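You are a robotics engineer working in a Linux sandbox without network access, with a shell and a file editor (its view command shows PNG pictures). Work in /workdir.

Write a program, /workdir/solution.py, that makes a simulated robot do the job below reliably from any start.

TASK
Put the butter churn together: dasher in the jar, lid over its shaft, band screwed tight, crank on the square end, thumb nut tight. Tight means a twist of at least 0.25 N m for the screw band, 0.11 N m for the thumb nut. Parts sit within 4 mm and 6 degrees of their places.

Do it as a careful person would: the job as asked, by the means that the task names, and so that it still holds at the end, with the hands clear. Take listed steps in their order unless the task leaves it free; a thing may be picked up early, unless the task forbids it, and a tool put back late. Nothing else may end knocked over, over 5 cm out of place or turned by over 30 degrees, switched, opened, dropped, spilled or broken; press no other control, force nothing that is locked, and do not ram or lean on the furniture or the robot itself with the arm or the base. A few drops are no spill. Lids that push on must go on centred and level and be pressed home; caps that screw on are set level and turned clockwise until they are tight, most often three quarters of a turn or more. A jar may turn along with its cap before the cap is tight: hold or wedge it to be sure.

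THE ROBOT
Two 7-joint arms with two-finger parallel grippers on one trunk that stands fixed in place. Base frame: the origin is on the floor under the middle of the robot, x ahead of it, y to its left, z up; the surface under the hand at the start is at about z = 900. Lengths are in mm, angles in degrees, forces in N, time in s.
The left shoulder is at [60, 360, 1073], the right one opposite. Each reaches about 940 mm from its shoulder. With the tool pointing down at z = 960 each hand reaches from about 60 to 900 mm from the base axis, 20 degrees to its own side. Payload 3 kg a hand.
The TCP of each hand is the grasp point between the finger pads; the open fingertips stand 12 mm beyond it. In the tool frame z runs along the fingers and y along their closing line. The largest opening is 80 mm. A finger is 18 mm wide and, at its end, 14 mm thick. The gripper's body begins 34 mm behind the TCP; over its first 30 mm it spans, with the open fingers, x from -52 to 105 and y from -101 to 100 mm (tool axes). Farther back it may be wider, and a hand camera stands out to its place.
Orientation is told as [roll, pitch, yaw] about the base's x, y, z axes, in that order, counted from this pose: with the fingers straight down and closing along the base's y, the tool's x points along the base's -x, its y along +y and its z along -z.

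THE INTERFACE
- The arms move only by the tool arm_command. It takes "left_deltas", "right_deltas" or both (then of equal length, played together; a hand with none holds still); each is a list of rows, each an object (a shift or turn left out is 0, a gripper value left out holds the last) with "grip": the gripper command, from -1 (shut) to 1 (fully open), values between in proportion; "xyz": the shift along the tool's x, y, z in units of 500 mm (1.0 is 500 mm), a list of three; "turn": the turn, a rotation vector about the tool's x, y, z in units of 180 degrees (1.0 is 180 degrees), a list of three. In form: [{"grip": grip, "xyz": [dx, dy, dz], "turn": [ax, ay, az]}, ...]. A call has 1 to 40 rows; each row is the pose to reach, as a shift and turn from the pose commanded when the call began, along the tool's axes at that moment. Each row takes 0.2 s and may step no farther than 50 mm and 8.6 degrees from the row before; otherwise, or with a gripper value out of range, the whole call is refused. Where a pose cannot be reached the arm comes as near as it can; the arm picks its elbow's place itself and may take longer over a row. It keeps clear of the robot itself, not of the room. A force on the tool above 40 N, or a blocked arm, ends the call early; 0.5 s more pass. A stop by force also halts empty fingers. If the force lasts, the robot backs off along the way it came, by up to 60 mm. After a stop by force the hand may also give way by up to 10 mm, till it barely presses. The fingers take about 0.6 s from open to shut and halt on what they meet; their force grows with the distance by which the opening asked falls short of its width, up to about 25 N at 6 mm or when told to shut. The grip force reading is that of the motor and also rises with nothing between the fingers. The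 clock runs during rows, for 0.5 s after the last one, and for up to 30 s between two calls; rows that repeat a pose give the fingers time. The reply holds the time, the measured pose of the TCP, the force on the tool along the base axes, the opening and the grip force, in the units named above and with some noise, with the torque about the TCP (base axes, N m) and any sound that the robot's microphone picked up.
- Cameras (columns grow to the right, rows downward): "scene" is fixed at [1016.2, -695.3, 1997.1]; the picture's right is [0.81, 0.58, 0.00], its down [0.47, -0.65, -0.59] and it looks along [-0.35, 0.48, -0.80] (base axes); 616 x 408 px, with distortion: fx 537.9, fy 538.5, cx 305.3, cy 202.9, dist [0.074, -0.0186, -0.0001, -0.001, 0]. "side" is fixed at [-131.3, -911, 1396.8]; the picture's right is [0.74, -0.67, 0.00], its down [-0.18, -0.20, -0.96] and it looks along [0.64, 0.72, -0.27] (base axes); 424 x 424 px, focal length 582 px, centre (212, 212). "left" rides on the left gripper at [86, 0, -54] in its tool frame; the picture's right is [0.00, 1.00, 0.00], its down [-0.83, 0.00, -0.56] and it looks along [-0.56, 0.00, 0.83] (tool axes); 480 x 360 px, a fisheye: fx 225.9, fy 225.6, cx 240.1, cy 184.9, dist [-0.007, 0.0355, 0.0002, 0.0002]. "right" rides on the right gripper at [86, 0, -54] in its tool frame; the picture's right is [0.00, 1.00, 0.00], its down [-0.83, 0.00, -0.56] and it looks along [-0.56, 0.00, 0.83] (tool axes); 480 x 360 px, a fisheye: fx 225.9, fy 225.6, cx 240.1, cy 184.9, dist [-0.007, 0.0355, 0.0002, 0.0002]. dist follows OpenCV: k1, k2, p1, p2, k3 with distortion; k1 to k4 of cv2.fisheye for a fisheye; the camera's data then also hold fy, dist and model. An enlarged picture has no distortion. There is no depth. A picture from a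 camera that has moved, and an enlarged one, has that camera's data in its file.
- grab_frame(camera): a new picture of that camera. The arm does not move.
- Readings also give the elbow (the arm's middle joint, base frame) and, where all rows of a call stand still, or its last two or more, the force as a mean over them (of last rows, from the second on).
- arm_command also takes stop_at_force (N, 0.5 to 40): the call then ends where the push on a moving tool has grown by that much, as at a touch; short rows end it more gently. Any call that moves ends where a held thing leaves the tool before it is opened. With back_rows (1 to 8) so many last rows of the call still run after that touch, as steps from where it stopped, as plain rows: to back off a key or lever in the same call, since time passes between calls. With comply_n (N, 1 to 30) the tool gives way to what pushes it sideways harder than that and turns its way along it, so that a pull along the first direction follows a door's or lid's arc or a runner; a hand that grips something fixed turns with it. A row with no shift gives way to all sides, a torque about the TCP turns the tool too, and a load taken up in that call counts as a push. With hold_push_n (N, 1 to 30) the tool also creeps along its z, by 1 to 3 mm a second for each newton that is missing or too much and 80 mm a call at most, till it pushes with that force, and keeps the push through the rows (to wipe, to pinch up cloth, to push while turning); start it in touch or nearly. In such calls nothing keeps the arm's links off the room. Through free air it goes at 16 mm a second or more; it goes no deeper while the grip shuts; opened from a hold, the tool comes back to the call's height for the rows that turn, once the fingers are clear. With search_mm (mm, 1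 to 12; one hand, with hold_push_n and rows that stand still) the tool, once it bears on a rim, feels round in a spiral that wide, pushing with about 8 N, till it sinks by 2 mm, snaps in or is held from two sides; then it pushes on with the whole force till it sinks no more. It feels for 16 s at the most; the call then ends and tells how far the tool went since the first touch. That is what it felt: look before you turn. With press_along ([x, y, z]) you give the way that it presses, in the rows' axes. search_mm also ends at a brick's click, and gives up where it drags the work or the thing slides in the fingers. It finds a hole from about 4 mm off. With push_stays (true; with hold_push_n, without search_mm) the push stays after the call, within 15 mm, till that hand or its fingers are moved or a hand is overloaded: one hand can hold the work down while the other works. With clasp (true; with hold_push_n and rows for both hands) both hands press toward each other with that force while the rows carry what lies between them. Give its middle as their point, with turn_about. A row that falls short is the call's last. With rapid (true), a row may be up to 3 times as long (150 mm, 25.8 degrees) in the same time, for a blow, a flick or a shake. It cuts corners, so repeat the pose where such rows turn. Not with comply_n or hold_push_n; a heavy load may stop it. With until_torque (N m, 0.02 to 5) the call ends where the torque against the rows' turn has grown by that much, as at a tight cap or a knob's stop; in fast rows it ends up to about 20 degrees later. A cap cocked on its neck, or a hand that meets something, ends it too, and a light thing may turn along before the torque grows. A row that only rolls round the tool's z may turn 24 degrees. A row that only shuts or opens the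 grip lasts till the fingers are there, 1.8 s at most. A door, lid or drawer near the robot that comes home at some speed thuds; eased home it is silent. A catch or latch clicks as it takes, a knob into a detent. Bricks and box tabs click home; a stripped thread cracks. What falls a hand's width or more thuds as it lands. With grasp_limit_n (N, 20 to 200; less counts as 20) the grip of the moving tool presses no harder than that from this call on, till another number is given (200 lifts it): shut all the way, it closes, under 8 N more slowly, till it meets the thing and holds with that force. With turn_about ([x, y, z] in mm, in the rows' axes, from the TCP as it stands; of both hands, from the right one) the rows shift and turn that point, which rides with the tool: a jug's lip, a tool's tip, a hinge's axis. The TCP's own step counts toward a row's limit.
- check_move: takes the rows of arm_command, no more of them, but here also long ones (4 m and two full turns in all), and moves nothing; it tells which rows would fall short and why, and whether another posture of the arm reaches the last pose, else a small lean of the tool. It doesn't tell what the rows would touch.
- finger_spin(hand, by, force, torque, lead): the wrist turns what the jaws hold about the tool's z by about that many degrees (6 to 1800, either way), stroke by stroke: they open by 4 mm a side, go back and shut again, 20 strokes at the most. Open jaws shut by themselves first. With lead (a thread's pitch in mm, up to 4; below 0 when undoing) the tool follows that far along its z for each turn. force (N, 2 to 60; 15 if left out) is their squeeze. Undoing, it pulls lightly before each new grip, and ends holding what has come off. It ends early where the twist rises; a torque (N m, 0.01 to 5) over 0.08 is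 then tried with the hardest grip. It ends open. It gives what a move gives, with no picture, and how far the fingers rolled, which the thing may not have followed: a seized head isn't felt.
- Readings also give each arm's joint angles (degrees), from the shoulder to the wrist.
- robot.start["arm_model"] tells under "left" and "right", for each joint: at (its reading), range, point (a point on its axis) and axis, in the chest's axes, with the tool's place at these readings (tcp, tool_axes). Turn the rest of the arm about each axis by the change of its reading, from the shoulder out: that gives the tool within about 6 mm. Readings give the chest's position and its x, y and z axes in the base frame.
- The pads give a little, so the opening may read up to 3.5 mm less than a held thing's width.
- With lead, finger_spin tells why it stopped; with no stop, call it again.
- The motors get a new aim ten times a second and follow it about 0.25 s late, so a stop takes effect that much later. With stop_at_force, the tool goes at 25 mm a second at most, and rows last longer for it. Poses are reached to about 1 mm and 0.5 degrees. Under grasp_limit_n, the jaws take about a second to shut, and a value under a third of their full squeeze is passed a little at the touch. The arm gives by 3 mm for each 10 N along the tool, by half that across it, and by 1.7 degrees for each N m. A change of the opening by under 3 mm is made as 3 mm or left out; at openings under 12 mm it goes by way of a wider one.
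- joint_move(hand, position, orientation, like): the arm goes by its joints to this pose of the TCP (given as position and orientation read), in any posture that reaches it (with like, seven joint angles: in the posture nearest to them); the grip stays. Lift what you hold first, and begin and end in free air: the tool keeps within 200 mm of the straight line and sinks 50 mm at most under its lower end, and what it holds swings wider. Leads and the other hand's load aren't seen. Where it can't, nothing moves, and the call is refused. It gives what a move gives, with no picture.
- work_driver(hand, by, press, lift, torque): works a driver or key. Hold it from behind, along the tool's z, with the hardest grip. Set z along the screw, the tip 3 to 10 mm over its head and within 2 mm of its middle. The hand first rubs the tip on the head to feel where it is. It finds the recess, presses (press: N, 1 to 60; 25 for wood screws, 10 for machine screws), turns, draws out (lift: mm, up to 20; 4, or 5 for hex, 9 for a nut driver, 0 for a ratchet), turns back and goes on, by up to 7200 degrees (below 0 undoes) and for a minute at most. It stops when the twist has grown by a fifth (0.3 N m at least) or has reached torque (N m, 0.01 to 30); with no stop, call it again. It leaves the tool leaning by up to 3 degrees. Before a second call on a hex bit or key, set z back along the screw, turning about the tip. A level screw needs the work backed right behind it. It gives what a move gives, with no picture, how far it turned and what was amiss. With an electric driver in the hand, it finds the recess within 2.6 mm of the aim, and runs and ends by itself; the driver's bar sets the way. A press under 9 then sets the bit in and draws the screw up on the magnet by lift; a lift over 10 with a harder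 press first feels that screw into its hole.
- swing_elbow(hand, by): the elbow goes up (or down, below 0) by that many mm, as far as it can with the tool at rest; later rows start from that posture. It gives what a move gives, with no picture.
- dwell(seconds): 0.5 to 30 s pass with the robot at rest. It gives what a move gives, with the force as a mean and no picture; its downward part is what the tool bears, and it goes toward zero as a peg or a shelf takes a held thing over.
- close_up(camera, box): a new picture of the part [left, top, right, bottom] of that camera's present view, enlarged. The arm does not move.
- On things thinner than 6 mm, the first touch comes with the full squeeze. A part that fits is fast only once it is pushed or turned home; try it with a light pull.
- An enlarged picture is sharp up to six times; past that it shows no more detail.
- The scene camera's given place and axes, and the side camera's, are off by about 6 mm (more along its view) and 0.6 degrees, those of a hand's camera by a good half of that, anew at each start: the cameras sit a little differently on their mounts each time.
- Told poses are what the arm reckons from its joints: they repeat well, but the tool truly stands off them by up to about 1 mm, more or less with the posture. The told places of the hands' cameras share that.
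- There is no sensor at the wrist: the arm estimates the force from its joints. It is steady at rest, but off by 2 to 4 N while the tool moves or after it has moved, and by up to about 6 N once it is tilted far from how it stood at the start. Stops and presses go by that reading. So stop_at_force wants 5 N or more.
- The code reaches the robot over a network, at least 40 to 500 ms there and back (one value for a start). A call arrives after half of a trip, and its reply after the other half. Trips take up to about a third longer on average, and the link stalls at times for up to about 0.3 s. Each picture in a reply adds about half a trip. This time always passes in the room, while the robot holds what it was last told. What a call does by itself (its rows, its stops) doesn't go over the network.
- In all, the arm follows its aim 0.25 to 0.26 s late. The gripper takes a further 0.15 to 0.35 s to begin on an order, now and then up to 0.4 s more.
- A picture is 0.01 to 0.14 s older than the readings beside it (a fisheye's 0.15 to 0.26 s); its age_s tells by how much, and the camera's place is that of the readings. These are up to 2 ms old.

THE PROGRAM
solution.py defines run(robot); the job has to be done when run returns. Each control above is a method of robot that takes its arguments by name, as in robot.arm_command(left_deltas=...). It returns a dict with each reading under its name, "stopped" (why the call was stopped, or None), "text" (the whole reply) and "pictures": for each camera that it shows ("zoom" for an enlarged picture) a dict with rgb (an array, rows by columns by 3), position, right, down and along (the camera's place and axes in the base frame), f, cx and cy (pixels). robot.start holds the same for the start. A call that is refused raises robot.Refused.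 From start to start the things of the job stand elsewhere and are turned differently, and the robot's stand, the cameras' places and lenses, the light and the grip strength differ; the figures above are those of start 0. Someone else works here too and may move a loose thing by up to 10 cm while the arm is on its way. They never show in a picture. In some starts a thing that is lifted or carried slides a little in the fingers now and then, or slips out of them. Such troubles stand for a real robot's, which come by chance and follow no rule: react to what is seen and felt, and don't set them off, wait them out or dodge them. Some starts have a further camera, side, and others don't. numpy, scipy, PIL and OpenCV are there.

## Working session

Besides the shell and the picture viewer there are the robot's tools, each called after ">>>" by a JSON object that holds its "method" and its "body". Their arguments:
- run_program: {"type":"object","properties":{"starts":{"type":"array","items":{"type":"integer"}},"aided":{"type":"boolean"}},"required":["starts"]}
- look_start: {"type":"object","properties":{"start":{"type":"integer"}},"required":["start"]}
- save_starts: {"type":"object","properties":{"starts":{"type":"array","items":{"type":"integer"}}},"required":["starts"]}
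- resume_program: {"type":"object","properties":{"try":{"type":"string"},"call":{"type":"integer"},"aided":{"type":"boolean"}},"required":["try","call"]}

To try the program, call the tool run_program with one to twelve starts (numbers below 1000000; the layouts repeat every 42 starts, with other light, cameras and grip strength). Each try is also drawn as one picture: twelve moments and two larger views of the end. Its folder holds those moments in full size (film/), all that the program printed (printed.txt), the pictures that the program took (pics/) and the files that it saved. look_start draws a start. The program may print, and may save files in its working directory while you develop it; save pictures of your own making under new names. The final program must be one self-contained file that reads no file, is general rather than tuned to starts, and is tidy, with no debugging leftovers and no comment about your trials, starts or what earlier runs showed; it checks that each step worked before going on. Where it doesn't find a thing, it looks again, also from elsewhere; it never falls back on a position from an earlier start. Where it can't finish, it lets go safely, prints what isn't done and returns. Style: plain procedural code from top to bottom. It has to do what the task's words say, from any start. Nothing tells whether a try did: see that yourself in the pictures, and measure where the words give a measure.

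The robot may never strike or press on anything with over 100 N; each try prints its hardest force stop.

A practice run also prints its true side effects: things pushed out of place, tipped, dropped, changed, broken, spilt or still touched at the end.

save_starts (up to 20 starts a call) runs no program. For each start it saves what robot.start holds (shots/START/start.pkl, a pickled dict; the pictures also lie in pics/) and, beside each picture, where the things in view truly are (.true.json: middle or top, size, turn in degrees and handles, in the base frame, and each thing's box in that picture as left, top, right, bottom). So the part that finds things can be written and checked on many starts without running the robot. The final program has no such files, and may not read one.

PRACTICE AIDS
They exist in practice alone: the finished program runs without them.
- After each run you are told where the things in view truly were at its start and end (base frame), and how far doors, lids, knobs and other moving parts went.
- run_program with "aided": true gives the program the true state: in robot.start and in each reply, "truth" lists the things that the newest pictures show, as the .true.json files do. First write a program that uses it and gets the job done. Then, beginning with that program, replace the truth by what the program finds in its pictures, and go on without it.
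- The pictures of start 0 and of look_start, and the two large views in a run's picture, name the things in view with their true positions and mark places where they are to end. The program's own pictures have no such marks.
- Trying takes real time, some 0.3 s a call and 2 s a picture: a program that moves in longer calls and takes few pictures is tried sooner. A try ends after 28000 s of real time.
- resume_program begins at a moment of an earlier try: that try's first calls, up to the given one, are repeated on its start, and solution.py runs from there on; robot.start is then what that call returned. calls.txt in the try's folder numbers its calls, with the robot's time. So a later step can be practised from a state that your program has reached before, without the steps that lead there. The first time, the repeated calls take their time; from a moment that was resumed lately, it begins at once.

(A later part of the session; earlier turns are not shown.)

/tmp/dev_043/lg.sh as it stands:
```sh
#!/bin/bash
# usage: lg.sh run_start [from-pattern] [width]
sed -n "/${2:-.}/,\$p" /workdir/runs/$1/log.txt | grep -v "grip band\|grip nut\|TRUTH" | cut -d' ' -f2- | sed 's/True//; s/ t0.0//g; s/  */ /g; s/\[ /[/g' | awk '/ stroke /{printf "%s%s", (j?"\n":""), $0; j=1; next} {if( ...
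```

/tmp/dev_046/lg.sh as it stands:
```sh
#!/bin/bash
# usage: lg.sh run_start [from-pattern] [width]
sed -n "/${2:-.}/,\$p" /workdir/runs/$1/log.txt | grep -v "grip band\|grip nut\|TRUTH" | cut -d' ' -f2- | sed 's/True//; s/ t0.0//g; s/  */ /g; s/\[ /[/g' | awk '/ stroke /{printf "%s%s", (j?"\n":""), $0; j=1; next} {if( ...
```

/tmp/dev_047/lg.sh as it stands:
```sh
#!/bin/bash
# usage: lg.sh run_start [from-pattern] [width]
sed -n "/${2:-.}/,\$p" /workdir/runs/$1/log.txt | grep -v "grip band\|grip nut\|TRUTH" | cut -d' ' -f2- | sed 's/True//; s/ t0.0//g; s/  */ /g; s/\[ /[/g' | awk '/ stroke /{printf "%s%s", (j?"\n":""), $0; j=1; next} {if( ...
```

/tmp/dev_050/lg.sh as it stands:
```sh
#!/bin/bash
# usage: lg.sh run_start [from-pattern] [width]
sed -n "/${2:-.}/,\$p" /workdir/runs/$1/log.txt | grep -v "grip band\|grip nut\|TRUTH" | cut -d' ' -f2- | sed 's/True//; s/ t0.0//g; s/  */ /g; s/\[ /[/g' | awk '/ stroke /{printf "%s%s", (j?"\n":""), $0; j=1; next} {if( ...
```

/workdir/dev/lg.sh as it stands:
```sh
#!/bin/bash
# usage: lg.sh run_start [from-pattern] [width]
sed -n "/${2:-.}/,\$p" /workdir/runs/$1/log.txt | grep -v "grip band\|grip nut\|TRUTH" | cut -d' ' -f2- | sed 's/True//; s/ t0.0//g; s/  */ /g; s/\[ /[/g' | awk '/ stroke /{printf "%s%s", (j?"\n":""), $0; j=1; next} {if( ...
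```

>>> {"method": "run_program", "body": {"starts": [58,28,65,59,52,89,103,63,64,66,68,69], "aided": true}}

```text
start 58: the program ran to its end; ended at 689 s after 359 calls; force stops 0; side effects: none; picture: runs/052_start58/film.png
truly, at the start (base frame, mm): churn jar middle [719.0, -54.0, 975.0], turned 45.0 degrees; wooden dasher middle [580.0, -92.0, 999.0], turned 149.0 degrees; churn lid middle [733.0, 202.0, 916.0], turned 108.0 degrees; crank middle [639.0, -187.0, 921.0], turned -9.0 degrees; screw band middle [632.0, 105.0, 908.0], turned -120.0 degrees; thumb nut middle [737.0, -266.0, 907.0], turned 127.0 degrees
truly, at the end (base frame, mm): churn jar middle [719.0, -54.0, 975.0], turned 45.0 degrees; wooden dasher middle [829.0, 19.0, 915.0], turned 0.0 degrees; churn lid middle [733.0, 202.0, 916.0], turned 108.0 degrees; crank middle [639.0, -187.0, 921.0], turned -9.0 degrees; screw band middle [632.0, 105.0, 908.0], turned -120.0 degrees; thumb nut middle [737.0, -266.0, 907.0], turned 127.0 degrees
truly, parts that move: top drawer slides from 0 (shut) to 465 (open) mm: 0 at the start, 0 to 0 on the way, 0 at the end
Setback: the part slipped out of the fingers.
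92 c55 v28 SOUND heard: thud
94 c58 v28 TRUTH jar[719, -54, 975]y45t0 dasher[829, 19, 915]y0t97 lid[733, 202, 916]y108t0 band[632, 105, 908]y-120t0 crank[639, -187, 921]y-9t0 nut[737, -266, 907]y127t0
Setback: there is no clear way to take the dasher.
177 c101 v47 TRUTH jar[719, -54, 975]y45t0 dasher[829, 19, 915]y0t97 lid[733, 202, 916]y108t0 band[632, 105, 908]y-120t0 crank[639, -187, 921]y-9t0 nut[737, -266, 907]y127t0
Setback: there is no clear way to take the dasher.
261 c144 v66 TRUTH jar[719, -54, 975]y45t0 dasher[829, 19, 915]y0t97 lid[733, 202, 916]y108t0 band[632, 105, 908]y-120t0 crank[639, -187, 921]y-9t0 nut[737, -266, 907]y127t0
Setback: there is no clear way to take the dasher.
344 c187 v85 TRUTH jar[719, -54, 975]y45t0 dasher[829, 19, 915]y0t97 lid[733, 202, 916]y108t0 band[632, 105, 908]y-120t0 crank[639, -187, 921]y-9t0 nut[737, -266, 907]y127t0
Setback: there is no clear way to take the dasher.
428 c230 v104 TRUTH jar[719, -54, 975]y45t0 dasher[829, 19, 915]y0t97 lid[733, 202, 916]y108t0 band[632, 105, 908]y-120t0 crank[639, -187, 921]y-9t0 nut[737, -266, 907]y127t0
Setback: there is no clear way to take the dasher.
513 c273 v123 TRUTH jar[719, -54, 975]y45t0 dasher[829, 19, 915]y0t97 lid[733, 202, 916]y108t0 band[632, 105, 908]y-120t0 crank[639, -187, 921]y-9t0 nut[737, -266, 907]y127t0
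Setback: there is no clear way to take the dasher.
603 c316 v142 TRUTH jar[719, -54, 975]y45t0 dasher[829, 19, 915]y0t97 lid[733, 202, 916]y108t0 band[632, 105, 908]y-120t0 crank[639, -187, 921]y-9t0 nut[737, -266, 907]y127t0
Setback: there is no clear way to take the dasher.
688 c359 v161 TRUTH jar[719, -54, 975]y45t0 dasher[829, 19, 915]y0t97 lid[733, 202, 916]y108t0 band[632, 105, 908]y-120t0 crank[639, -187, 921]y-9t0 nut[737, -266, 907]y127t0
Not done: the dasher is not fitted.
Not done: the lid is not fitted.
Not done: the band is not fitted.
Not done: the band is not tight.
Not done: the crank is not fitted.
Not done: the nut is not fitted.
Not done: the nut is not tight.

start 28: the program ran to its end; ended at 794 s after 432 calls; force stops 0; side effects: none; picture: runs/052_start28/film.png
truly, at the start (base frame, mm): churn jar middle [663.0, -98.0, 975.0], turned -90.0 degrees; wooden dasher middle [574.0, 4.0, 999.0], turned 0.0 degrees; churn lid middle [679.0, 82.0, 916.0], turned -123.0 degrees; crank middle [757.0, -193.0, 921.0], turned 174.0 degrees; screw band middle [619.0, -290.0, 908.0], turned -25.0 degrees; thumb nut middle [537.0, -138.0, 907.0], turned 111.0 degrees; mesh strainer middle [820.0, -391.0, 1018.0], turned -38.0 degrees; measuring cup middle [870.0, 90.0, 926.0], turned -15.0 degrees; mixing bowl middle [861.0, -424.0, 974.0], turned -90.0 degrees; sponge middle [850.0, 260.0, 916.0]; salt shaker middle [816.0, -544.0, 935.0], turned -90.0 degrees
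truly, at the end (base frame, mm): churn jar middle [671.0, -99.0, 975.0], turned 119.0 degrees; wooden dasher middle [671.0, -99.0, 1006.0], turned 110.0 degrees; churn lid middle [670.0, -99.0, 1061.0], turned 84.0 degrees; crank middle [661.0, -74.0, 1101.0], turned 108.0 degrees; screw band middle [671.0, -99.0, 1046.0], turned 90.0 degrees; thumb nut middle [670.0, -99.0, 1101.0], turned -27.0 degrees
truly, parts that move: top drawer slides from 0 (shut) to 465 (open) mm: 0 at the start, 0 to 0 on the way, 0 at the end; second drawer slides from 0 (shut) to 465 (open) mm: 0 at the start, 0 to 0 on the way, 0 at the end; third drawer slides from 0 (shut) to 465 (open) mm: 0 at the start, 0 to 0 on the way, 0 at the end
793 c432 v126 TRUTH jar[671, -99, 975]y119t0 dasher[671, -99, 1006]y110t0 lid[670, -99, 1061]y84t0 band[671, -99, 1046]y90t0 crank[661, -74, 1101]y108t0 nut[670, -99, 1101]y-27t0
The churn is put together; the band and the nut are tight.

start 65: the program ran to its end; ended at 958 s after 473 calls; force stops 0; side effects: none; picture: runs/052_start65/film.png
truly, at the start (base frame, mm): churn jar middle [709.0, -19.0, 975.0], turned -172.0 degrees; wooden dasher middle [645.0, 132.0, 999.0], turned -78.0 degrees; churn lid middle [689.0, -149.0, 916.0], turned -165.0 degrees; crank middle [613.0, -102.0, 921.0], turned 67.0 degrees; screw band middle [637.0, -273.0, 908.0], turned -133.0 degrees; thumb nut middle [765.0, -266.0, 907.0], turned 118.0 degrees; measuring cup middle [920.0, 40.0, 926.0], turned -15.0 degrees; sponge middle [900.0, 210.0, 916.0]
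truly, at the end (base frame, mm): churn jar middle [714.0, -21.0, 975.0], turned 38.0 degrees; wooden dasher middle [713.0, -22.0, 1006.0], turned 172.0 degrees; churn lid middle [714.0, -20.0, 1061.0], turned 15.0 degrees; crank middle [720.0, 7.0, 1101.0], turned 79.0 degrees; screw band middle [714.0, -21.0, 1046.0], turned -28.0 degrees; thumb nut middle [715.0, -20.0, 1101.0], turned 34.0 degrees
truly, parts that move: top drawer slides from 0 (shut) to 465 (open) mm: 0 at the start, 0 to 0 on the way, 0 at the end; second drawer slides from 0 (shut) to 465 (open) mm: 0 at the start, 0 to 0 on the way, 0 at the end
Setback: the right hand did not get there (stopped in row 3 (right hand): the held thing left the tool; the commanded pose is now the measured one).
138 c74 v33 TRUTH jar[709, -19, 975]y-172t0 dasher[709, -18, 1006]y-55t0 lid[688, -149, 916]y-153t0 band[637, -273, 908]y-133t0 crank[613, -102, 921]y67t0 nut[765, -266, 907]y118t0
957 c473 v146 TRUTH jar[714, -21, 975]y38t0 dasher[713, -22, 1006]y172t1 lid[714, -20, 1061]y15t0 band[714, -21, 1046]y-28t0 crank[720, 7, 1101]y79t1 nut[715, -20, 1101]y34t1
The churn is put together; the band and the nut are tight.

start 59: the program ran to its end; ended at 1070 s after 444 calls; force stops 0; side effects: none; picture: runs/052_start59/film.png
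truly, at the start (base frame, mm): churn jar middle [586.0, 279.0, 975.0], turned 171.0 degrees; wooden dasher middle [701.0, 246.0, 999.0], turned 33.0 degrees; churn lid middle [593.0, 171.0, 916.0], turned -174.0 degrees; crank middle [669.0, -204.0, 921.0], turned 83.0 degrees; screw band middle [610.0, 13.0, 908.0], turned -180.0 degrees; thumb nut middle [749.0, 43.0, 907.0], turned -38.0 degrees; mesh strainer middle [820.0, -241.0, 1018.0], turned -38.0 degrees; mixing bowl middle [861.0, -274.0, 974.0], turned -90.0 degrees
truly, at the end (base frame, mm): churn jar middle [585.0, 290.0, 975.0], turned 126.0 degrees; wooden dasher middle [585.0, 289.0, 1006.0], turned 161.0 degrees; churn lid middle [585.0, 289.0, 1061.0], turned 140.0 degrees; crank middle [576.0, 263.0, 1101.0], turned -112.0 degrees; screw band middle [585.0, 290.0, 1046.0], turned 115.0 degrees; thumb nut middle [585.0, 289.0, 1101.0], turned -22.0 degrees
truly, parts that move: slow cooker dial turns from 0 (shut) to 180 (open) degrees: 0 at the start, 0 to 0 on the way, 0 at the end; top drawer slides from 0 (shut) to 465 (open) mm: 0 at the start, 0 to 0 on the way, 0 at the end; second drawer slides from 0 (shut) to 465 (open) mm: 0 at the start, 0 to 0 on the way, 0 at the end
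1069 c444 v123 TRUTH jar[585, 290, 975]y126t0 dasher[585, 289, 1006]y161t0 lid[585, 289, 1061]y140t0 band[585, 290, 1046]y115t0 crank[576, 263, 1101]y-112t0 nut[585, 289, 1101]y-22t0
The churn is put together; the band and the nut are tight.

start 52: the program ran to its end; ended at 772 s after 402 calls; force stops 0; side effects: none; picture: runs/052_start52/film.png
truly, at the start (base frame, mm): churn jar middle [590.0, 56.0, 975.0], turned -163.0 degrees; wooden dasher middle [693.0, 120.0, 999.0], turned -172.0 degrees; churn lid middle [649.0, 251.0, 916.0], turned 146.0 degrees; crank middle [584.0, -269.0, 921.0], turned 72.0 degrees; screw band middle [614.0, -152.0, 908.0], turned 81.0 degrees; thumb nut middle [678.0, -32.0, 907.0], turned 25.0 degrees; measuring cup middle [870.0, 190.0, 926.0], turned -15.0 degrees; mesh strainer middle [820.0, -291.0, 1018.0], turned -38.0 degrees; sponge middle [850.0, 360.0, 916.0]
truly, at the end (base frame, mm): churn jar middle [590.0, 60.0, 975.0], turned -178.0 degrees; wooden dasher middle [590.0, 60.0, 1006.0], turned -20.0 degrees; churn lid middle [590.0, 60.0, 1061.0], turned 129.0 degrees; crank middle [580.0, 35.0, 1101.0], turned -112.0 degrees; screw band middle [590.0, 60.0, 1046.0], turned -49.0 degrees; thumb nut middle [590.0, 60.0, 1101.0], turned 113.0 degrees
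truly, parts that move: top drawer slides from 0 (shut) to 465 (open) mm: 0 at the start, 0 to 0 on the way, 0 at the end; second drawer slides from 0 (shut) to 465 (open) mm: 0 at the start, 0 to 0 on the way, 0 at the end; left pantry cupboard door turns from 0 (shut) to 108 (open) degrees: 0 at the start, 0 to 0 on the way, 0 at the end
771 c402 v119 TRUTH jar[590, 60, 975]y-178t0 dasher[590, 60, 1006]y-20t0 lid[590, 60, 1061]y129t0 band[590, 60, 1046]y-49t0 crank[580, 35, 1101]y-112t0 nut[590, 60, 1101]y113t0
The churn is put together; the band and the nut are tight.

start 89: the program ran to its end; ended at 836 s after 452 calls; force stops 0; side effects: none; picture: runs/052_start89/film.png
truly, at the start (base frame, mm): churn jar middle [762.0, -71.0, 975.0], turned 131.0 degrees; wooden dasher middle [686.0, 194.0, 999.0], turned 30.0 degrees; churn lid middle [725.0, 82.0, 916.0], turned 102.0 degrees; crank middle [788.0, -281.0, 921.0], turned -90.0 degrees; screw band middle [697.0, -226.0, 908.0], turned 164.0 degrees; thumb nut middle [709.0, -351.0, 907.0], turned 32.0 degrees; measuring cup middle [970.0, 90.0, 926.0], turned -15.0 degrees; sponge middle [950.0, 260.0, 916.0]
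truly, at the end (base frame, mm): churn jar middle [767.0, -83.0, 975.0], turned -35.0 degrees; wooden dasher middle [767.0, -82.0, 1006.0], turned -9.0 degrees; churn lid middle [767.0, -82.0, 1061.0], turned -72.0 degrees; crank middle [772.0, -55.0, 1101.0], turned 78.0 degrees; screw band middle [767.0, -83.0, 1046.0], turned -112.0 degrees; thumb nut middle [767.0, -82.0, 1101.0], turned 32.0 degrees
truly, parts that move: top drawer slides from 0 (shut) to 465 (open) mm: 0 at the start, 0 to 0 on the way, 0 at the end; second drawer slides from 0 (shut) to 465 (open) mm: 0 at the start, 0 to 0 on the way, 0 at the end; slow cooker dial turns from 0 (shut) to 180 (open) degrees: 0 at the start, 0 to 0 on the way, 0 at the end; left pantry cupboard door turns from 0 (shut) to 108 (open) degrees: 0 at the start, 0 to 0 on the way, 0 at the end
835 c452 v129 TRUTH jar[767, -83, 975]y-35t0 dasher[767, -82, 1006]y-9t0 lid[767, -82, 1061]y-72t0 band[767, -83, 1046]y-112t0 crank[772, -55, 1101]y78t0 nut[767, -82, 1101]y32t0
The churn is put together; the band and the nut are tight.

start 103: the program ran to its end; ended at 1349 s after 692 calls; force stops 0; side effects: none; picture: runs/052_start103/film.png
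truly, at the start (base frame, mm): churn jar middle [573.0, 4.0, 975.0], turned -18.0 degrees; wooden dasher middle [595.0, 117.0, 999.0], turned 162.0 degrees; churn lid middle [596.0, -183.0, 916.0], turned -10.0 degrees; crank middle [711.0, -228.0, 921.0], turned 91.0 degrees; screw band middle [684.0, -73.0, 908.0], turned 176.0 degrees; thumb nut middle [732.0, 13.0, 907.0], turned 14.0 degrees; mesh strainer middle [820.0, -341.0, 1018.0], turned -38.0 degrees; mixing bowl middle [861.0, -374.0, 974.0], turned -90.0 degrees; salt shaker middle [816.0, -494.0, 935.0], turned -90.0 degrees; measuring cup middle [870.0, 140.0, 926.0], turned -15.0 degrees
truly, at the end (base frame, mm): churn jar middle [586.0, -1.0, 975.0], turned -102.0 degrees; wooden dasher middle [587.0, 0.0, 1006.0], turned 161.0 degrees; churn lid middle [587.0, -1.0, 1061.0], turned -81.0 degrees; crank middle [577.0, -26.0, 1101.0], turned -111.0 degrees; screw band middle [586.0, -1.0, 1046.0], turned -47.0 degrees; thumb nut middle [587.0, 0.0, 1101.0], turned -22.0 degrees
truly, parts that move: top drawer slides from 0 (shut) to 465 (open) mm: 0 at the start, 0 to 0 on the way, 0 at the end; second drawer slides from 0 (shut) to 465 (open) mm: 0 at the start, 0 to 0 on the way, 0 at the end
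Setback: the right hand did not get there (stopped in row 4 (right hand): the held thing left the tool; the commanded pose is now the measured one).
180 c99 v43 TRUTH jar[573, 4, 975]y-18t0 dasher[573, 5, 1006]y155t0 lid[573, 4, 1061]y2t0 band[684, -76, 908]y176t0 crank[711, -228, 921]y91t0 nut[732, 13, 907]y14t0
Setback: the dasher is not where it was.
565 c286 v96 TRUTH jar[577, 0, 975]y-84t0 dasher[577, 0, 1006]y92t0 lid[577, 0, 1061]y-63t0 band[577, 0, 1046]y-29t0 crank[560, 183, 921]y165t0 nut[732, 13, 907]y14t0
Setback: the dasher is not where it was.
687 c355 v123 TRUTH jar[577, 0, 975]y-84t0 dasher[577, 0, 1006]y92t0 lid[577, 0, 1061]y-63t0 band[577, 0, 1046]y-29t0 crank[560, 183, 921]y165t0 nut[732, 13, 907]y14t0
Setback: the dasher is not where it was.
810 c420 v148 TRUTH jar[577, 0, 975]y-84t0 dasher[577, 0, 1006]y92t0 lid[577, 0, 1061]y-63t0 band[577, 0, 1046]y-29t0 crank[559, 180, 921]y172t0 nut[732, 13, 907]y14t0
1349 c692 v225 TRUTH jar[586, -1, 975]y-102t0 dasher[587, 0, 1006]y161t0 lid[587, -1, 1061]y-81t0 band[586, -1, 1046]y-47t0 crank[577, -26, 1101]y-111t0 nut[587, 0, 1101]y-22t0
The churn is put together; the band and the nut are tight.

start 63: the program ran to its end; ended at 1172 s after 624 calls; force stops 0; side effects: none; picture: runs/052_start63/film.png
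truly, at the start (base frame, mm): churn jar middle [609.0, 13.0, 975.0], turned 71.0 degrees; wooden dasher middle [739.0, -18.0, 999.0], turned -112.0 degrees; churn lid middle [562.0, 141.0, 916.0], turned 104.0 degrees; crank middle [711.0, -126.0, 921.0], turned -1.0 degrees; screw band middle [603.0, -175.0, 908.0], turned -28.0 degrees; thumb nut middle [688.0, 119.0, 907.0], turned 109.0 degrees; mesh strainer middle [820.0, -291.0, 1018.0], turned -38.0 degrees; mixing bowl middle [861.0, -324.0, 974.0], turned -90.0 degrees
truly, at the end (base frame, mm): churn jar middle [615.0, 23.0, 975.0], turned -80.0 degrees; wooden dasher middle [615.0, 22.0, 1006.0], turned -114.0 degrees; churn lid middle [615.0, 23.0, 1061.0], turned -44.0 degrees; crank middle [604.0, -2.0, 1101.0], turned -115.0 degrees; screw band middle [615.0, 23.0, 1046.0], turned 86.0 degrees; thumb nut middle [615.0, 22.0, 1101.0], turned -106.0 degrees
truly, parts that move: top drawer slides from 0 (shut) to 465 (open) mm: 0 at the start, 0 to 0 on the way, 0 at the end
Setback: the dasher is not where it was.
468 c260 v82 TRUTH jar[608, 26, 975]y-69t0 dasher[609, 26, 1006]y94t0 lid[608, 25, 1061]y-32t0 band[608, 26, 1046]y97t0 crank[580, 203, 921]y101t0 nut[688, 119, 907]y109t0
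Setback: something is in the way of the left hand.
622 c336 v113 TRUTH jar[608, 23, 975]y-68t0 dasher[607, 20, 1006]y86t2 lid[608, 22, 1061]y-31t0 band[608, 23, 1046]y98t0 crank[609, 53, 1098]y85t10 nut[688, 119, 907]y109t0
1172 c624 v184 TRUTH jar[615, 23, 975]y-80t0 dasher[615, 22, 1006]y-114t0 lid[615, 23, 1061]y-44t0 band[615, 23, 1046]y86t0 crank[604, -2, 1101]y-115t0 nut[615, 22, 1101]y-106t0
The churn is put together; the band and the nut are tight.

start 64: the program ran to its end; ended at 860 s after 445 calls; force stops 0; side effects: none; picture: runs/052_start64/film.png
truly, at the start (base frame, mm): churn jar middle [645.0, -35.0, 975.0], turned 95.0 degrees; wooden dasher middle [679.0, 81.0, 999.0], turned 149.0 degrees; churn lid middle [623.0, -178.0, 916.0], turned 157.0 degrees; crank middle [725.0, -235.0, 921.0], turned -13.0 degrees; screw band middle [583.0, -351.0, 908.0], turned 59.0 degrees; thumb nut middle [531.0, -92.0, 907.0], turned -163.0 degrees; measuring cup middle [870.0, 90.0, 926.0], turned -15.0 degrees
truly, at the end (base frame, mm): churn jar middle [657.0, -23.0, 975.0], turned -62.0 degrees; wooden dasher middle [657.0, -23.0, 1006.0], turned 112.0 degrees; churn lid middle [658.0, -23.0, 1061.0], turned -9.0 degrees; crank middle [648.0, 3.0, 1101.0], turned 109.0 degrees; screw band middle [657.0, -23.0, 1046.0], turned 163.0 degrees; thumb nut middle [657.0, -23.0, 1101.0], turned -159.0 degrees
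truly, parts that move: top drawer slides from 0 (shut) to 465 (open) mm: 0 at the start, 0 to 0 on the way, 0 at the end; second drawer slides from 0 (shut) to 465 (open) mm: 0 at the start, 0 to 0 on the way, 0 at the end; left pantry cupboard door turns from 0 (shut) to 108 (open) degrees: 0 at the start, 0 to 0 on the way, 0 at the end
859 c445 v124 TRUTH jar[657, -23, 975]y-62t0 dasher[657, -23, 1006]y112t0 lid[658, -23, 1061]y-9t0 band[657, -23, 1046]y163t0 crank[648, 3, 1101]y109t0 nut[657, -23, 1101]y-159t0
The churn is put together; the band and the nut are tight.

start 66: the program ran to its end; ended at 1381 s after 666 calls; force stops 0; side effects: none; picture: runs/052_start66/film.png
truly, at the start (base frame, mm): churn jar middle [583.0, 160.0, 975.0], turned 12.0 degrees; wooden dasher middle [677.0, 325.0, 999.0], turned -154.0 degrees; churn lid middle [691.0, 158.0, 916.0], turned -170.0 degrees; crank middle [636.0, -4.0, 921.0], turned 5.0 degrees; screw band middle [620.0, -93.0, 908.0], turned -146.0 degrees; thumb nut middle [621.0, 58.0, 907.0], turned 59.0 degrees; mesh strainer middle [820.0, -241.0, 1018.0], turned -38.0 degrees; mixing bowl middle [861.0, -274.0, 974.0], turned -90.0 degrees
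truly, at the end (base frame, mm): churn jar middle [598.0, 156.0, 975.0], turned 79.0 degrees; wooden dasher middle [598.0, 156.0, 1006.0], turned 158.0 degrees; churn lid middle [597.0, 156.0, 1061.0], turned -129.0 degrees; crank middle [588.0, 131.0, 1101.0], turned -112.0 degrees; screw band middle [598.0, 156.0, 1046.0], turned -136.0 degrees; thumb nut middle [598.0, 156.0, 1101.0], turned -67.0 degrees
truly, parts that move: slow cooker dial turns from 0 (shut) to 180 (open) degrees: 0 at the start, 0 to 0 on the way, 0 at the end; top drawer slides from 0 (shut) to 465 (open) mm: 0 at the start, 0 to 0 on the way, 0 at the end
Setback: the left hand did not get there (stopped in row 4 (left hand): the held thing left the tool; the commanded pose is now the measured one).
134 c73 v33 TRUTH jar[583, 160, 975]y12t0 dasher[583, 160, 1006]y-160t0 lid[696, 144, 916]y-176t0 band[620, -93, 908]y-146t0 crank[636, -4, 921]y5t0 nut[621, 58, 907]y59t0
Setback: the band does not get tight.
471 c246 v79 TRUTH jar[590, 153, 975]y-22t0 dasher[590, 154, 1006]y-175t0 lid[590, 153, 1061]y131t0 band[590, 153, 1047]y180t0 crank[636, -4, 921]y5t0 nut[621, 58, 907]y59t0
Setback: the right hand did not get there (stopped in row 4 (right hand): the held thing left the tool; the commanded pose is now the measured one).
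719 c360 v114 TRUTH jar[589, 156, 975]y98t0 dasher[588, 157, 1006]y-53t0 lid[588, 156, 1061]y-110t0 band[589, 156, 1046]y-117t0 crank[611, 174, 1098]y37t7 nut[601, 74, 910]y-26t90
1380 c666 v198 TRUTH jar[598, 156, 975]y79t0 dasher[598, 156, 1006]y158t0 lid[597, 156, 1061]y-129t0 band[598, 156, 1046]y-136t0 crank[588, 131, 1101]y-112t0 nut[598, 156, 1101]y-67t0
The churn is put together; the band and the nut are tight.

start 68: the program ran to its end; ended at 826 s after 424 calls; force stops 0; side effects: none; picture: runs/052_start68/film.png
truly, at the start (base frame, mm): churn jar middle [620.0, 140.0, 975.0], turned -173.0 degrees; wooden dasher middle [677.0, 0.0, 999.0], turned 59.0 degrees; churn lid middle [639.0, 261.0, 916.0], turned -121.0 degrees; crank middle [582.0, -312.0, 921.0], turned -97.0 degrees; screw band middle [699.0, -119.0, 908.0], turned 149.0 degrees; thumb nut middle [574.0, -61.0, 907.0], turned -47.0 degrees; mesh strainer middle [820.0, -291.0, 1018.0], turned -38.0 degrees; mixing bowl middle [861.0, -324.0, 974.0], turned -90.0 degrees; salt shaker middle [816.0, -444.0, 935.0], turned -90.0 degrees
truly, at the end (base frame, mm): churn jar middle [631.0, 151.0, 975.0], turned 145.0 degrees; wooden dasher middle [631.0, 151.0, 1006.0], turned -110.0 degrees; churn lid middle [631.0, 151.0, 1061.0], turned -155.0 degrees; crank middle [621.0, 125.0, 1101.0], turned -111.0 degrees; screw band middle [631.0, 151.0, 1046.0], turned 13.0 degrees; thumb nut middle [631.0, 151.0, 1101.0], turned 68.0 degrees
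truly, parts that move: top drawer slides from 0 (shut) to 465 (open) mm: 0 at the start, 0 to 0 on the way, 0 at the end
826 c424 v123 TRUTH jar[631, 151, 975]y145t0 dasher[631, 151, 1006]y-110t0 lid[631, 151, 1061]y-155t0 band[631, 151, 1046]y13t0 crank[621, 125, 1101]y-111t0 nut[631, 151, 1101]y68t0
The churn is put together; the band and the nut are tight.

start 69: the program ran to its end; ended at 930 s after 515 calls; force stops 0; side effects: none; picture: runs/052_start69/film.png
truly, at the start (base frame, mm): churn jar middle [711.0, 1.0, 975.0], turned -67.0 degrees; wooden dasher middle [688.0, 238.0, 999.0], turned -8.0 degrees; churn lid middle [676.0, 152.0, 916.0], turned 57.0 degrees; crank middle [692.0, -145.0, 921.0], turned 39.0 degrees; screw band middle [663.0, -328.0, 908.0], turned -165.0 degrees; thumb nut middle [603.0, -200.0, 907.0], turned -112.0 degrees; mesh strainer middle [870.0, -291.0, 1018.0], turned -38.0 degrees
truly, at the end (base frame, mm): churn jar middle [709.0, 5.0, 975.0], turned 110.0 degrees; wooden dasher middle [709.0, 4.0, 1006.0], turned 172.0 degrees; churn lid middle [709.0, 4.0, 1061.0], turned -143.0 degrees; crank middle [714.0, 31.0, 1101.0], turned 79.0 degrees; screw band middle [709.0, 5.0, 1046.0], turned -84.0 degrees; thumb nut middle [709.0, 4.0, 1101.0], turned 169.0 degrees
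truly, parts that move: top drawer slides from 0 (shut) to 465 (open) mm: 0 at the start, 0 to 0 on the way, 0 at the end; second drawer slides from 0 (shut) to 465 (open) mm: 0 at the start, 0 to 0 on the way, 0 at the end; slow cooker dial turns from 0 (shut) to 180 (open) degrees: 0 at the start, 0 to 0 on the way, 0 at the end; left pantry cupboard door turns from 0 (shut) to 108 (open) degrees: 0 at the start, 0 to 0 on the way, 0 at the end
Setback: the band does not get tight.
357 c217 v61 TRUTH jar[712, 9, 975]y-113t0 dasher[713, 9, 1006]y-106t0 lid[713, 10, 1061]y-5t0 band[712, 9, 1046]y58t0 crank[692, -145, 921]y39t0 nut[603, -200, 907]y-112t0
929 c515 v143 TRUTH jar[709, 5, 975]y110t0 dasher[709, 4, 1006]y172t0 lid[709, 4, 1061]y-143t0 band[709, 5, 1046]y-84t0 crank[714, 31, 1101]y79t0 nut[709, 4, 1101]y169t0
The churn is put together; the band and the nut are tight.
```

```bash
cd /workdir/dev; ./lg.sh 052_start58 "" 190 | sed -n 1,30p; echo; ./lg.sh 052_start103 "CHECKPOINT tighten_band" 190 | grep -v "^.*stroke\|pointer\|follow" | sed -n 1,62p
```

```text
c30 v18 survey dasher 581,-92 0.57 lid 733,203 0.80 band 632,106 0.85 crank 612,-184 0.69 nut 737,-267 0.66 jar 719,-55 0.37
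c30 v18 CHECKPOINT survey_
c30 v18 PLAN dasher right 27 [583. -93. 1068. -40. -42.] [719. -57. 1075. -85. -42.] [30. 14.]
c33 v19 see dasher (580.0 -92.3 900.4 y58.8) 0.87 {0.0 -0.3 0.2 y-90 t0}
c35 v20 see dasher (580.2 -92.4 901.5 y58.9) 0.86 {0.2 -0.4 1.2 y-90 t0}
c37 v21 see dasher (580.1 -92.5 900.6 y58.9) 0.85 {0.1 -0.5 0.4 y-90 t0}
c38 v21 grip dasher 9.00 45.00
c43 v23 held dasher [-0.1 -0. 0. 0. -0. -0.5] [15.3 0.1 -12.8 0.1 -6. 2.3] 0.23 0.66 {0.2 5.5 32.2 y-93 t3} {0.6 0.4 18.9 y-90 t3}
c46 v25 see churn (719.0 -54.4 900.9 y-5.0) 0.70 {0.0 -0.4 0.9 y-50 t0}
c46 v25 see jar (719.0 -54.4 900.9 y-5.0) 0.70 {0.0 -0.4 0.9 y-50 t0}
c49 v27 held dasher [-0. 0.1 -0. 0.1 -0. -1.2] [64.5 0. 4. -0.1 -19.9 -0.1] 0.25 0.44 {6.5 9.4 19.0 y-89 t6} {8.9 -21.5 17.0 y-89 t6}
c50 v28 see jar (719.0 -54.4 900.9 y-5.0) 0.71 {0.0 -0.4 0.9 y-50 t0}
c51 v28 lower 153.50 [0.7 -3. 1.3] 3.20
c51 v28 SETBACK the part slipped out of the fingers 
c55 v28 SOUND heard: thud
c88 v44 survey dasher 1083,301 0.26 lid 734,203 0.82 band 632,106 0.85 crank 612,-184 0.70 nut 737,-267 0.64 jar 719,-54 0.37
c96 v47 examine dasher [828.01 -7.79 908. ]
c96 v47 rests dasher (816.8 -54.0 901.0 y101.3) 0.34 (817.1 -77.9 928.9 y180.0 t97.0) 0.79 {'name': 'wooden dasher', 'centre': [829.0, 19.0, 915.0], 'size': [51.0, 51.0, 198.0], 'yaw': 0.0, 
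c96 v47 CHECKPOINT recover_dasher
c96 v47 SETBACK there is no clear way to take the dasher 
c131 v63 survey dasher 1078,289 0.25 lid 733,203 0.80 band 632,106 0.85 crank 612,-184 0.69 nut 738,-266 0.66 jar 720,-55 0.36
c139 v66 examine dasher [828.89 -5.8 908. ]
c139 v66 rests dasher (855.0 56.4 900.4 y-172.7) 0.34 (817.8 -77.3 928.1 y180.0 t97.0) 0.76 {'name': 'wooden dasher', 'centre': [829.0, 19.0, 915.0], 'size': [51.0, 51.0, 198.0], 'yaw': 0.0,
c139 v66 CHECKPOINT recover_dasher
c139 v66 SETBACK there is no clear way to take the dasher 
c174 v82 survey dasher 1077,289 0.26 lid 733,203 0.80 band 632,106 0.84 crank 612,-184 0.70 nut 737,-267 0.65 jar 719,-55 0.36
c182 v85 examine dasher [829.12 -5.9 908. ]
c182 v85 rests dasher (781.8 -6.7 901.3 y94.2) 0.41 (817.2 -77.9 929.3 y180.0 t97.0) 0.79 {'name': 'wooden dasher', 'centre': [829.0, 19.0, 915.0], 'size': [51.0, 51.0, 198.0], 'yaw': 0.0, '
c182 v85 CHECKPOINT recover_dasher
c182 v85 SETBACK there is no clear way to take the dasher 

c240 v85 CHECKPOINT tighten_band_
c240 v85 PLAN crank right relay 49 [711. -198. 933. -100. 15.] [530. 195. 933. -30. 15.] [16. 15.]
c243 v86 see crank (710.9 -254.5 900.7 y90.9) 0.83 {-0.5 0.7 0.7 y-0 t0}
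c245 v87 see crank (710.8 -255.1 900.3 y91.0) 0.71 {-0.6 0.1 0.3 y-0 t0}
c247 v88 see crank (710.8 -254.4 900.1 y90.9) 0.66 {-0.6 0.8 0.1 y-0 t0}
c248 v88 grip crank 16.00 26.00
c253 v88 lower -1.30 [1.9 1.9 3.2] 16.00
c256 v88 CHECKPOINT run_errand_crank
c256 v88 PLAN crank left 6 [585. 176. 917. -189. 15.] [577. 1. 1100. -168. 15.] [26. 36.]
c259 v89 see crank (586.1 175.6 900.2 y161.1) 0.83 {0.4 -0.5 0.2 y0 t0}
c261 v90 see crank (586.1 175.7 900.3 y161.0) 0.83 {0.4 -0.5 0.3 y0 t0}
c263 v91 see crank (585.4 175.8 899.8 y161.0) 0.86 {-0.4 -0.3 -0.2 y-0 t0}
c264 v91 grip crank 18.70 26.00
c268 v92 held crank [0.1 0. 0.1 0. 0.5 1.2] [1.9 -0. -0.8 -0. 1.7 3.3] 0.67 0.90 {-0.1 1.3 0.4 y-2 t2} {-2.2 -0.1 -1.1 y0 t2}
c271 v94 see churn (576.5 -0.4 900.5 y5.0) 0.67 {-0.5 -0.4 0.5 y89 t0}
c271 v94 see dasher (580.1 -1.4 911.9 y-0.6) 0.46 {3.1 -1.4 4.6 y-93 t0}
c273 v95 held crank [-0.1 0. 0.1 0. -0.1 -0. ] [-0.7 0. 0.3 -0. -0.1 -0. ] 0.95 0.94 {-1.9 -0.8 0.0 y-0 t1} {-1.3 -0.7 0.2 y-0 t1}
c274 v96 see dasher (580.1 -1.4 911.8 y-1.1) 0.41 {3.1 -1.4 4.5 y-93 t0}
c274 v96 SETBACK the dasher is not where it was 
c279 v96 lower -0.20 [-1.4 0.5 -1.4] 18.50
c316 v112 survey crank 587,175 0.67 nut 732,14 0.66 jar 577,1 0.47
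c324 v115 examine crank [557.66 183.97 914.3 ]
c324 v115 rests crank (587.8 176.1 900.7 y166.4) 0.79 (570.9 170.9 910.9 y173.2 t90.0) 0.33 (591.2 185.0 911.2 y162.3 t90.0) 0.33 {'name': 'crank', 'centre': [560.0, 183.0, 921.0], 'size': [
c324 v115 CHECKPOINT recover_crank
c324 v115 PLAN crank left 9 [589. 176. 917. -184. 30.] [579. 1. 1101. -171. 30.] [27. 26.]
c327 v116 see crank (586.4 175.8 900.0 y165.3) 0.77 {0.0 -0.3 0.0 y0 t0}
c329 v117 see crank (586.4 175.9 900.1 y165.3) 0.82 {0.1 -0.2 0.1 y0 t0}
c331 v118 see crank (586.4 175.9 900.1 y165.3) 0.85 {0.1 -0.2 0.1 y0 t0}
c332 v118 grip crank 18.70 26.10
c336 v119 held crank [0.2 -0. 0.2 -0. -0.1 -0.5] [2. -0. 0.1 -0.1 -1.7 -0.5] 0.85 0.76 {-0.0 0.3 0.3 y-0 t0} {-1.2 0.2 1.1 y-0 t0}
c339 v121 see churn (576.4 -0.3 900.5 y-5.0) 0.68 {-0.6 -0.3 0.5 y79 t0}
c339 v121 see dasher (581.0 3.5 911.9 y7.3) 0.52 {4.0 3.5 4.6 y-85 t0}
c341 v122 held crank [0.2 -0. -0. -0. 0.1 0.1] [1.3 0. -0. -0.1 -1.4 -0. ] 0.81 0.76 {0.3 -0.4 0.3 y1 t1} {-0.3 -0.6 1.0 y0 t1}
c342 v123 see dasher (580.9 3.5 911.5 y8.0) 0.44 {3.9 3.5 4.2 y-84 t0}
c342 v123 SETBACK the dasher is not where it was 
c347 v123 lower 0.20 [-1.9 -1.1 -1.2] 18.70
c385 v139 survey crank 587,175 0.70 nut 732,13 0.66 jar 577,1 0.48
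c393 v142 examine crank [557.66 183.97 914.3 ]
c393 v142 rests crank (587.6 175.3 901.0 y163.8) 0.68 (536.9 198.5 910.6 y-6.9 t90.0) 0.35 (591.6 185.3 910.5 y162.3 t90.0) 0.36 {'name': 'crank', 'centre': [560.0, 183.0, 921.0], 'size': [7
c393 v142 CHECKPOINT recover_crank
c393 v142 PLAN crank left 10 [588. 175. 916. -186. -0.] [577. 1. 1099. -163. 0.] [26. 42.]
c396 v143 see crank (586.5 175.5 900.5 y164.6) 0.79 {0.3 -0.3 0.5 y-0 t0}
c398 v144 see crank (586.3 175.4 900.1 y164.7) 0.80 {0.1 -0.4 0.1 y-0 t0}
c400 v145 see crank (586.3 175.5 899.9 y165.1) 0.84 {0.0 -0.5 -0.1 y0 t0}
c401 v145 grip crank 18.70 26.00
c405 v146 held crank [0.2 -0. 0.3 -0. 0.2 -0.4] [-1.1 -0. 1.1 0. 0.9 -0.3] 0.86 0.78 {0.3 0.3 -0.3 y-0 t0} {1.3 0.6 0.2 y-0 t0}
c408 v148 see churn (576.3 -0.3 900.3 y-5.0) 0.70 {-0.7 -0.3 0.3 y79 t0}
c408 v148 see dasher (579.1 -0.9 911.8 y-1.6) 0.42 {2.1 -0.9 4.5 y-94 t0}
c408 v148 SETBACK the dasher is not where it was 
c413 v148 lower -0.10 [-0.6 0.4 0.5] 18.50
c450 v164 survey crank 588,176 0.68 nut 732,13 0.68 jar 577,1 0.48
c458 v167 examine crank [557.54 179.74 914.3 ]
c458 v167 rests crank (587.6 175.8 900.8 y171.8) 0.94 (533.7 191.0 910.8 y1.1 t90.0) 0.37 (589.9 180.1 910.8 y159.7 t90.0) 0.31 {'name': 'crank', 'centre': [559.0, 180.0, 921.0], 'size': [74
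c458 v167 CHECKPOINT recover_crank
c458 v167 PLAN crank left 10 [588. 176. 916. 2. -0.] [577. 1. 1099. 17. 0.] [27. 43.]
c461 v168 see crank (587.0 176.3 900.3 y172.4) 0.86 {1.1 -0.1 0.3 y0 t0}
c463 v169 see crank (587.1 176.0 900.0 y172.6) 0.79 {1.1 -0.5 -0.0 y1 t0}
c465 v170 see crank (587.0 175.8 899.9 y172.4) 0.87 {1.0 -0.6 -0.1 y0 t0}
c466 v170 grip crank 18.70 26.00
c470 v171 held crank [-0.2 0. 0.1 -0. -0. 0.4] [-0.5 0. 0.3 -0.1 0.3 0.5] 0.78 0.77 {1.0 0.7 0.0 y-0 t0} {0.8 0.7 0.3 y-0 t0}
c473 v173 see churn (577.5 0.2 900.2 y0.0) 0.70 {0.5 0.2 0.2 y84 t0}
c473 v173 see dasher (576.3 -1.3 910.7 y0.2) 0.58 {-0.7 -1.3 3.5 y-92 t0}
```

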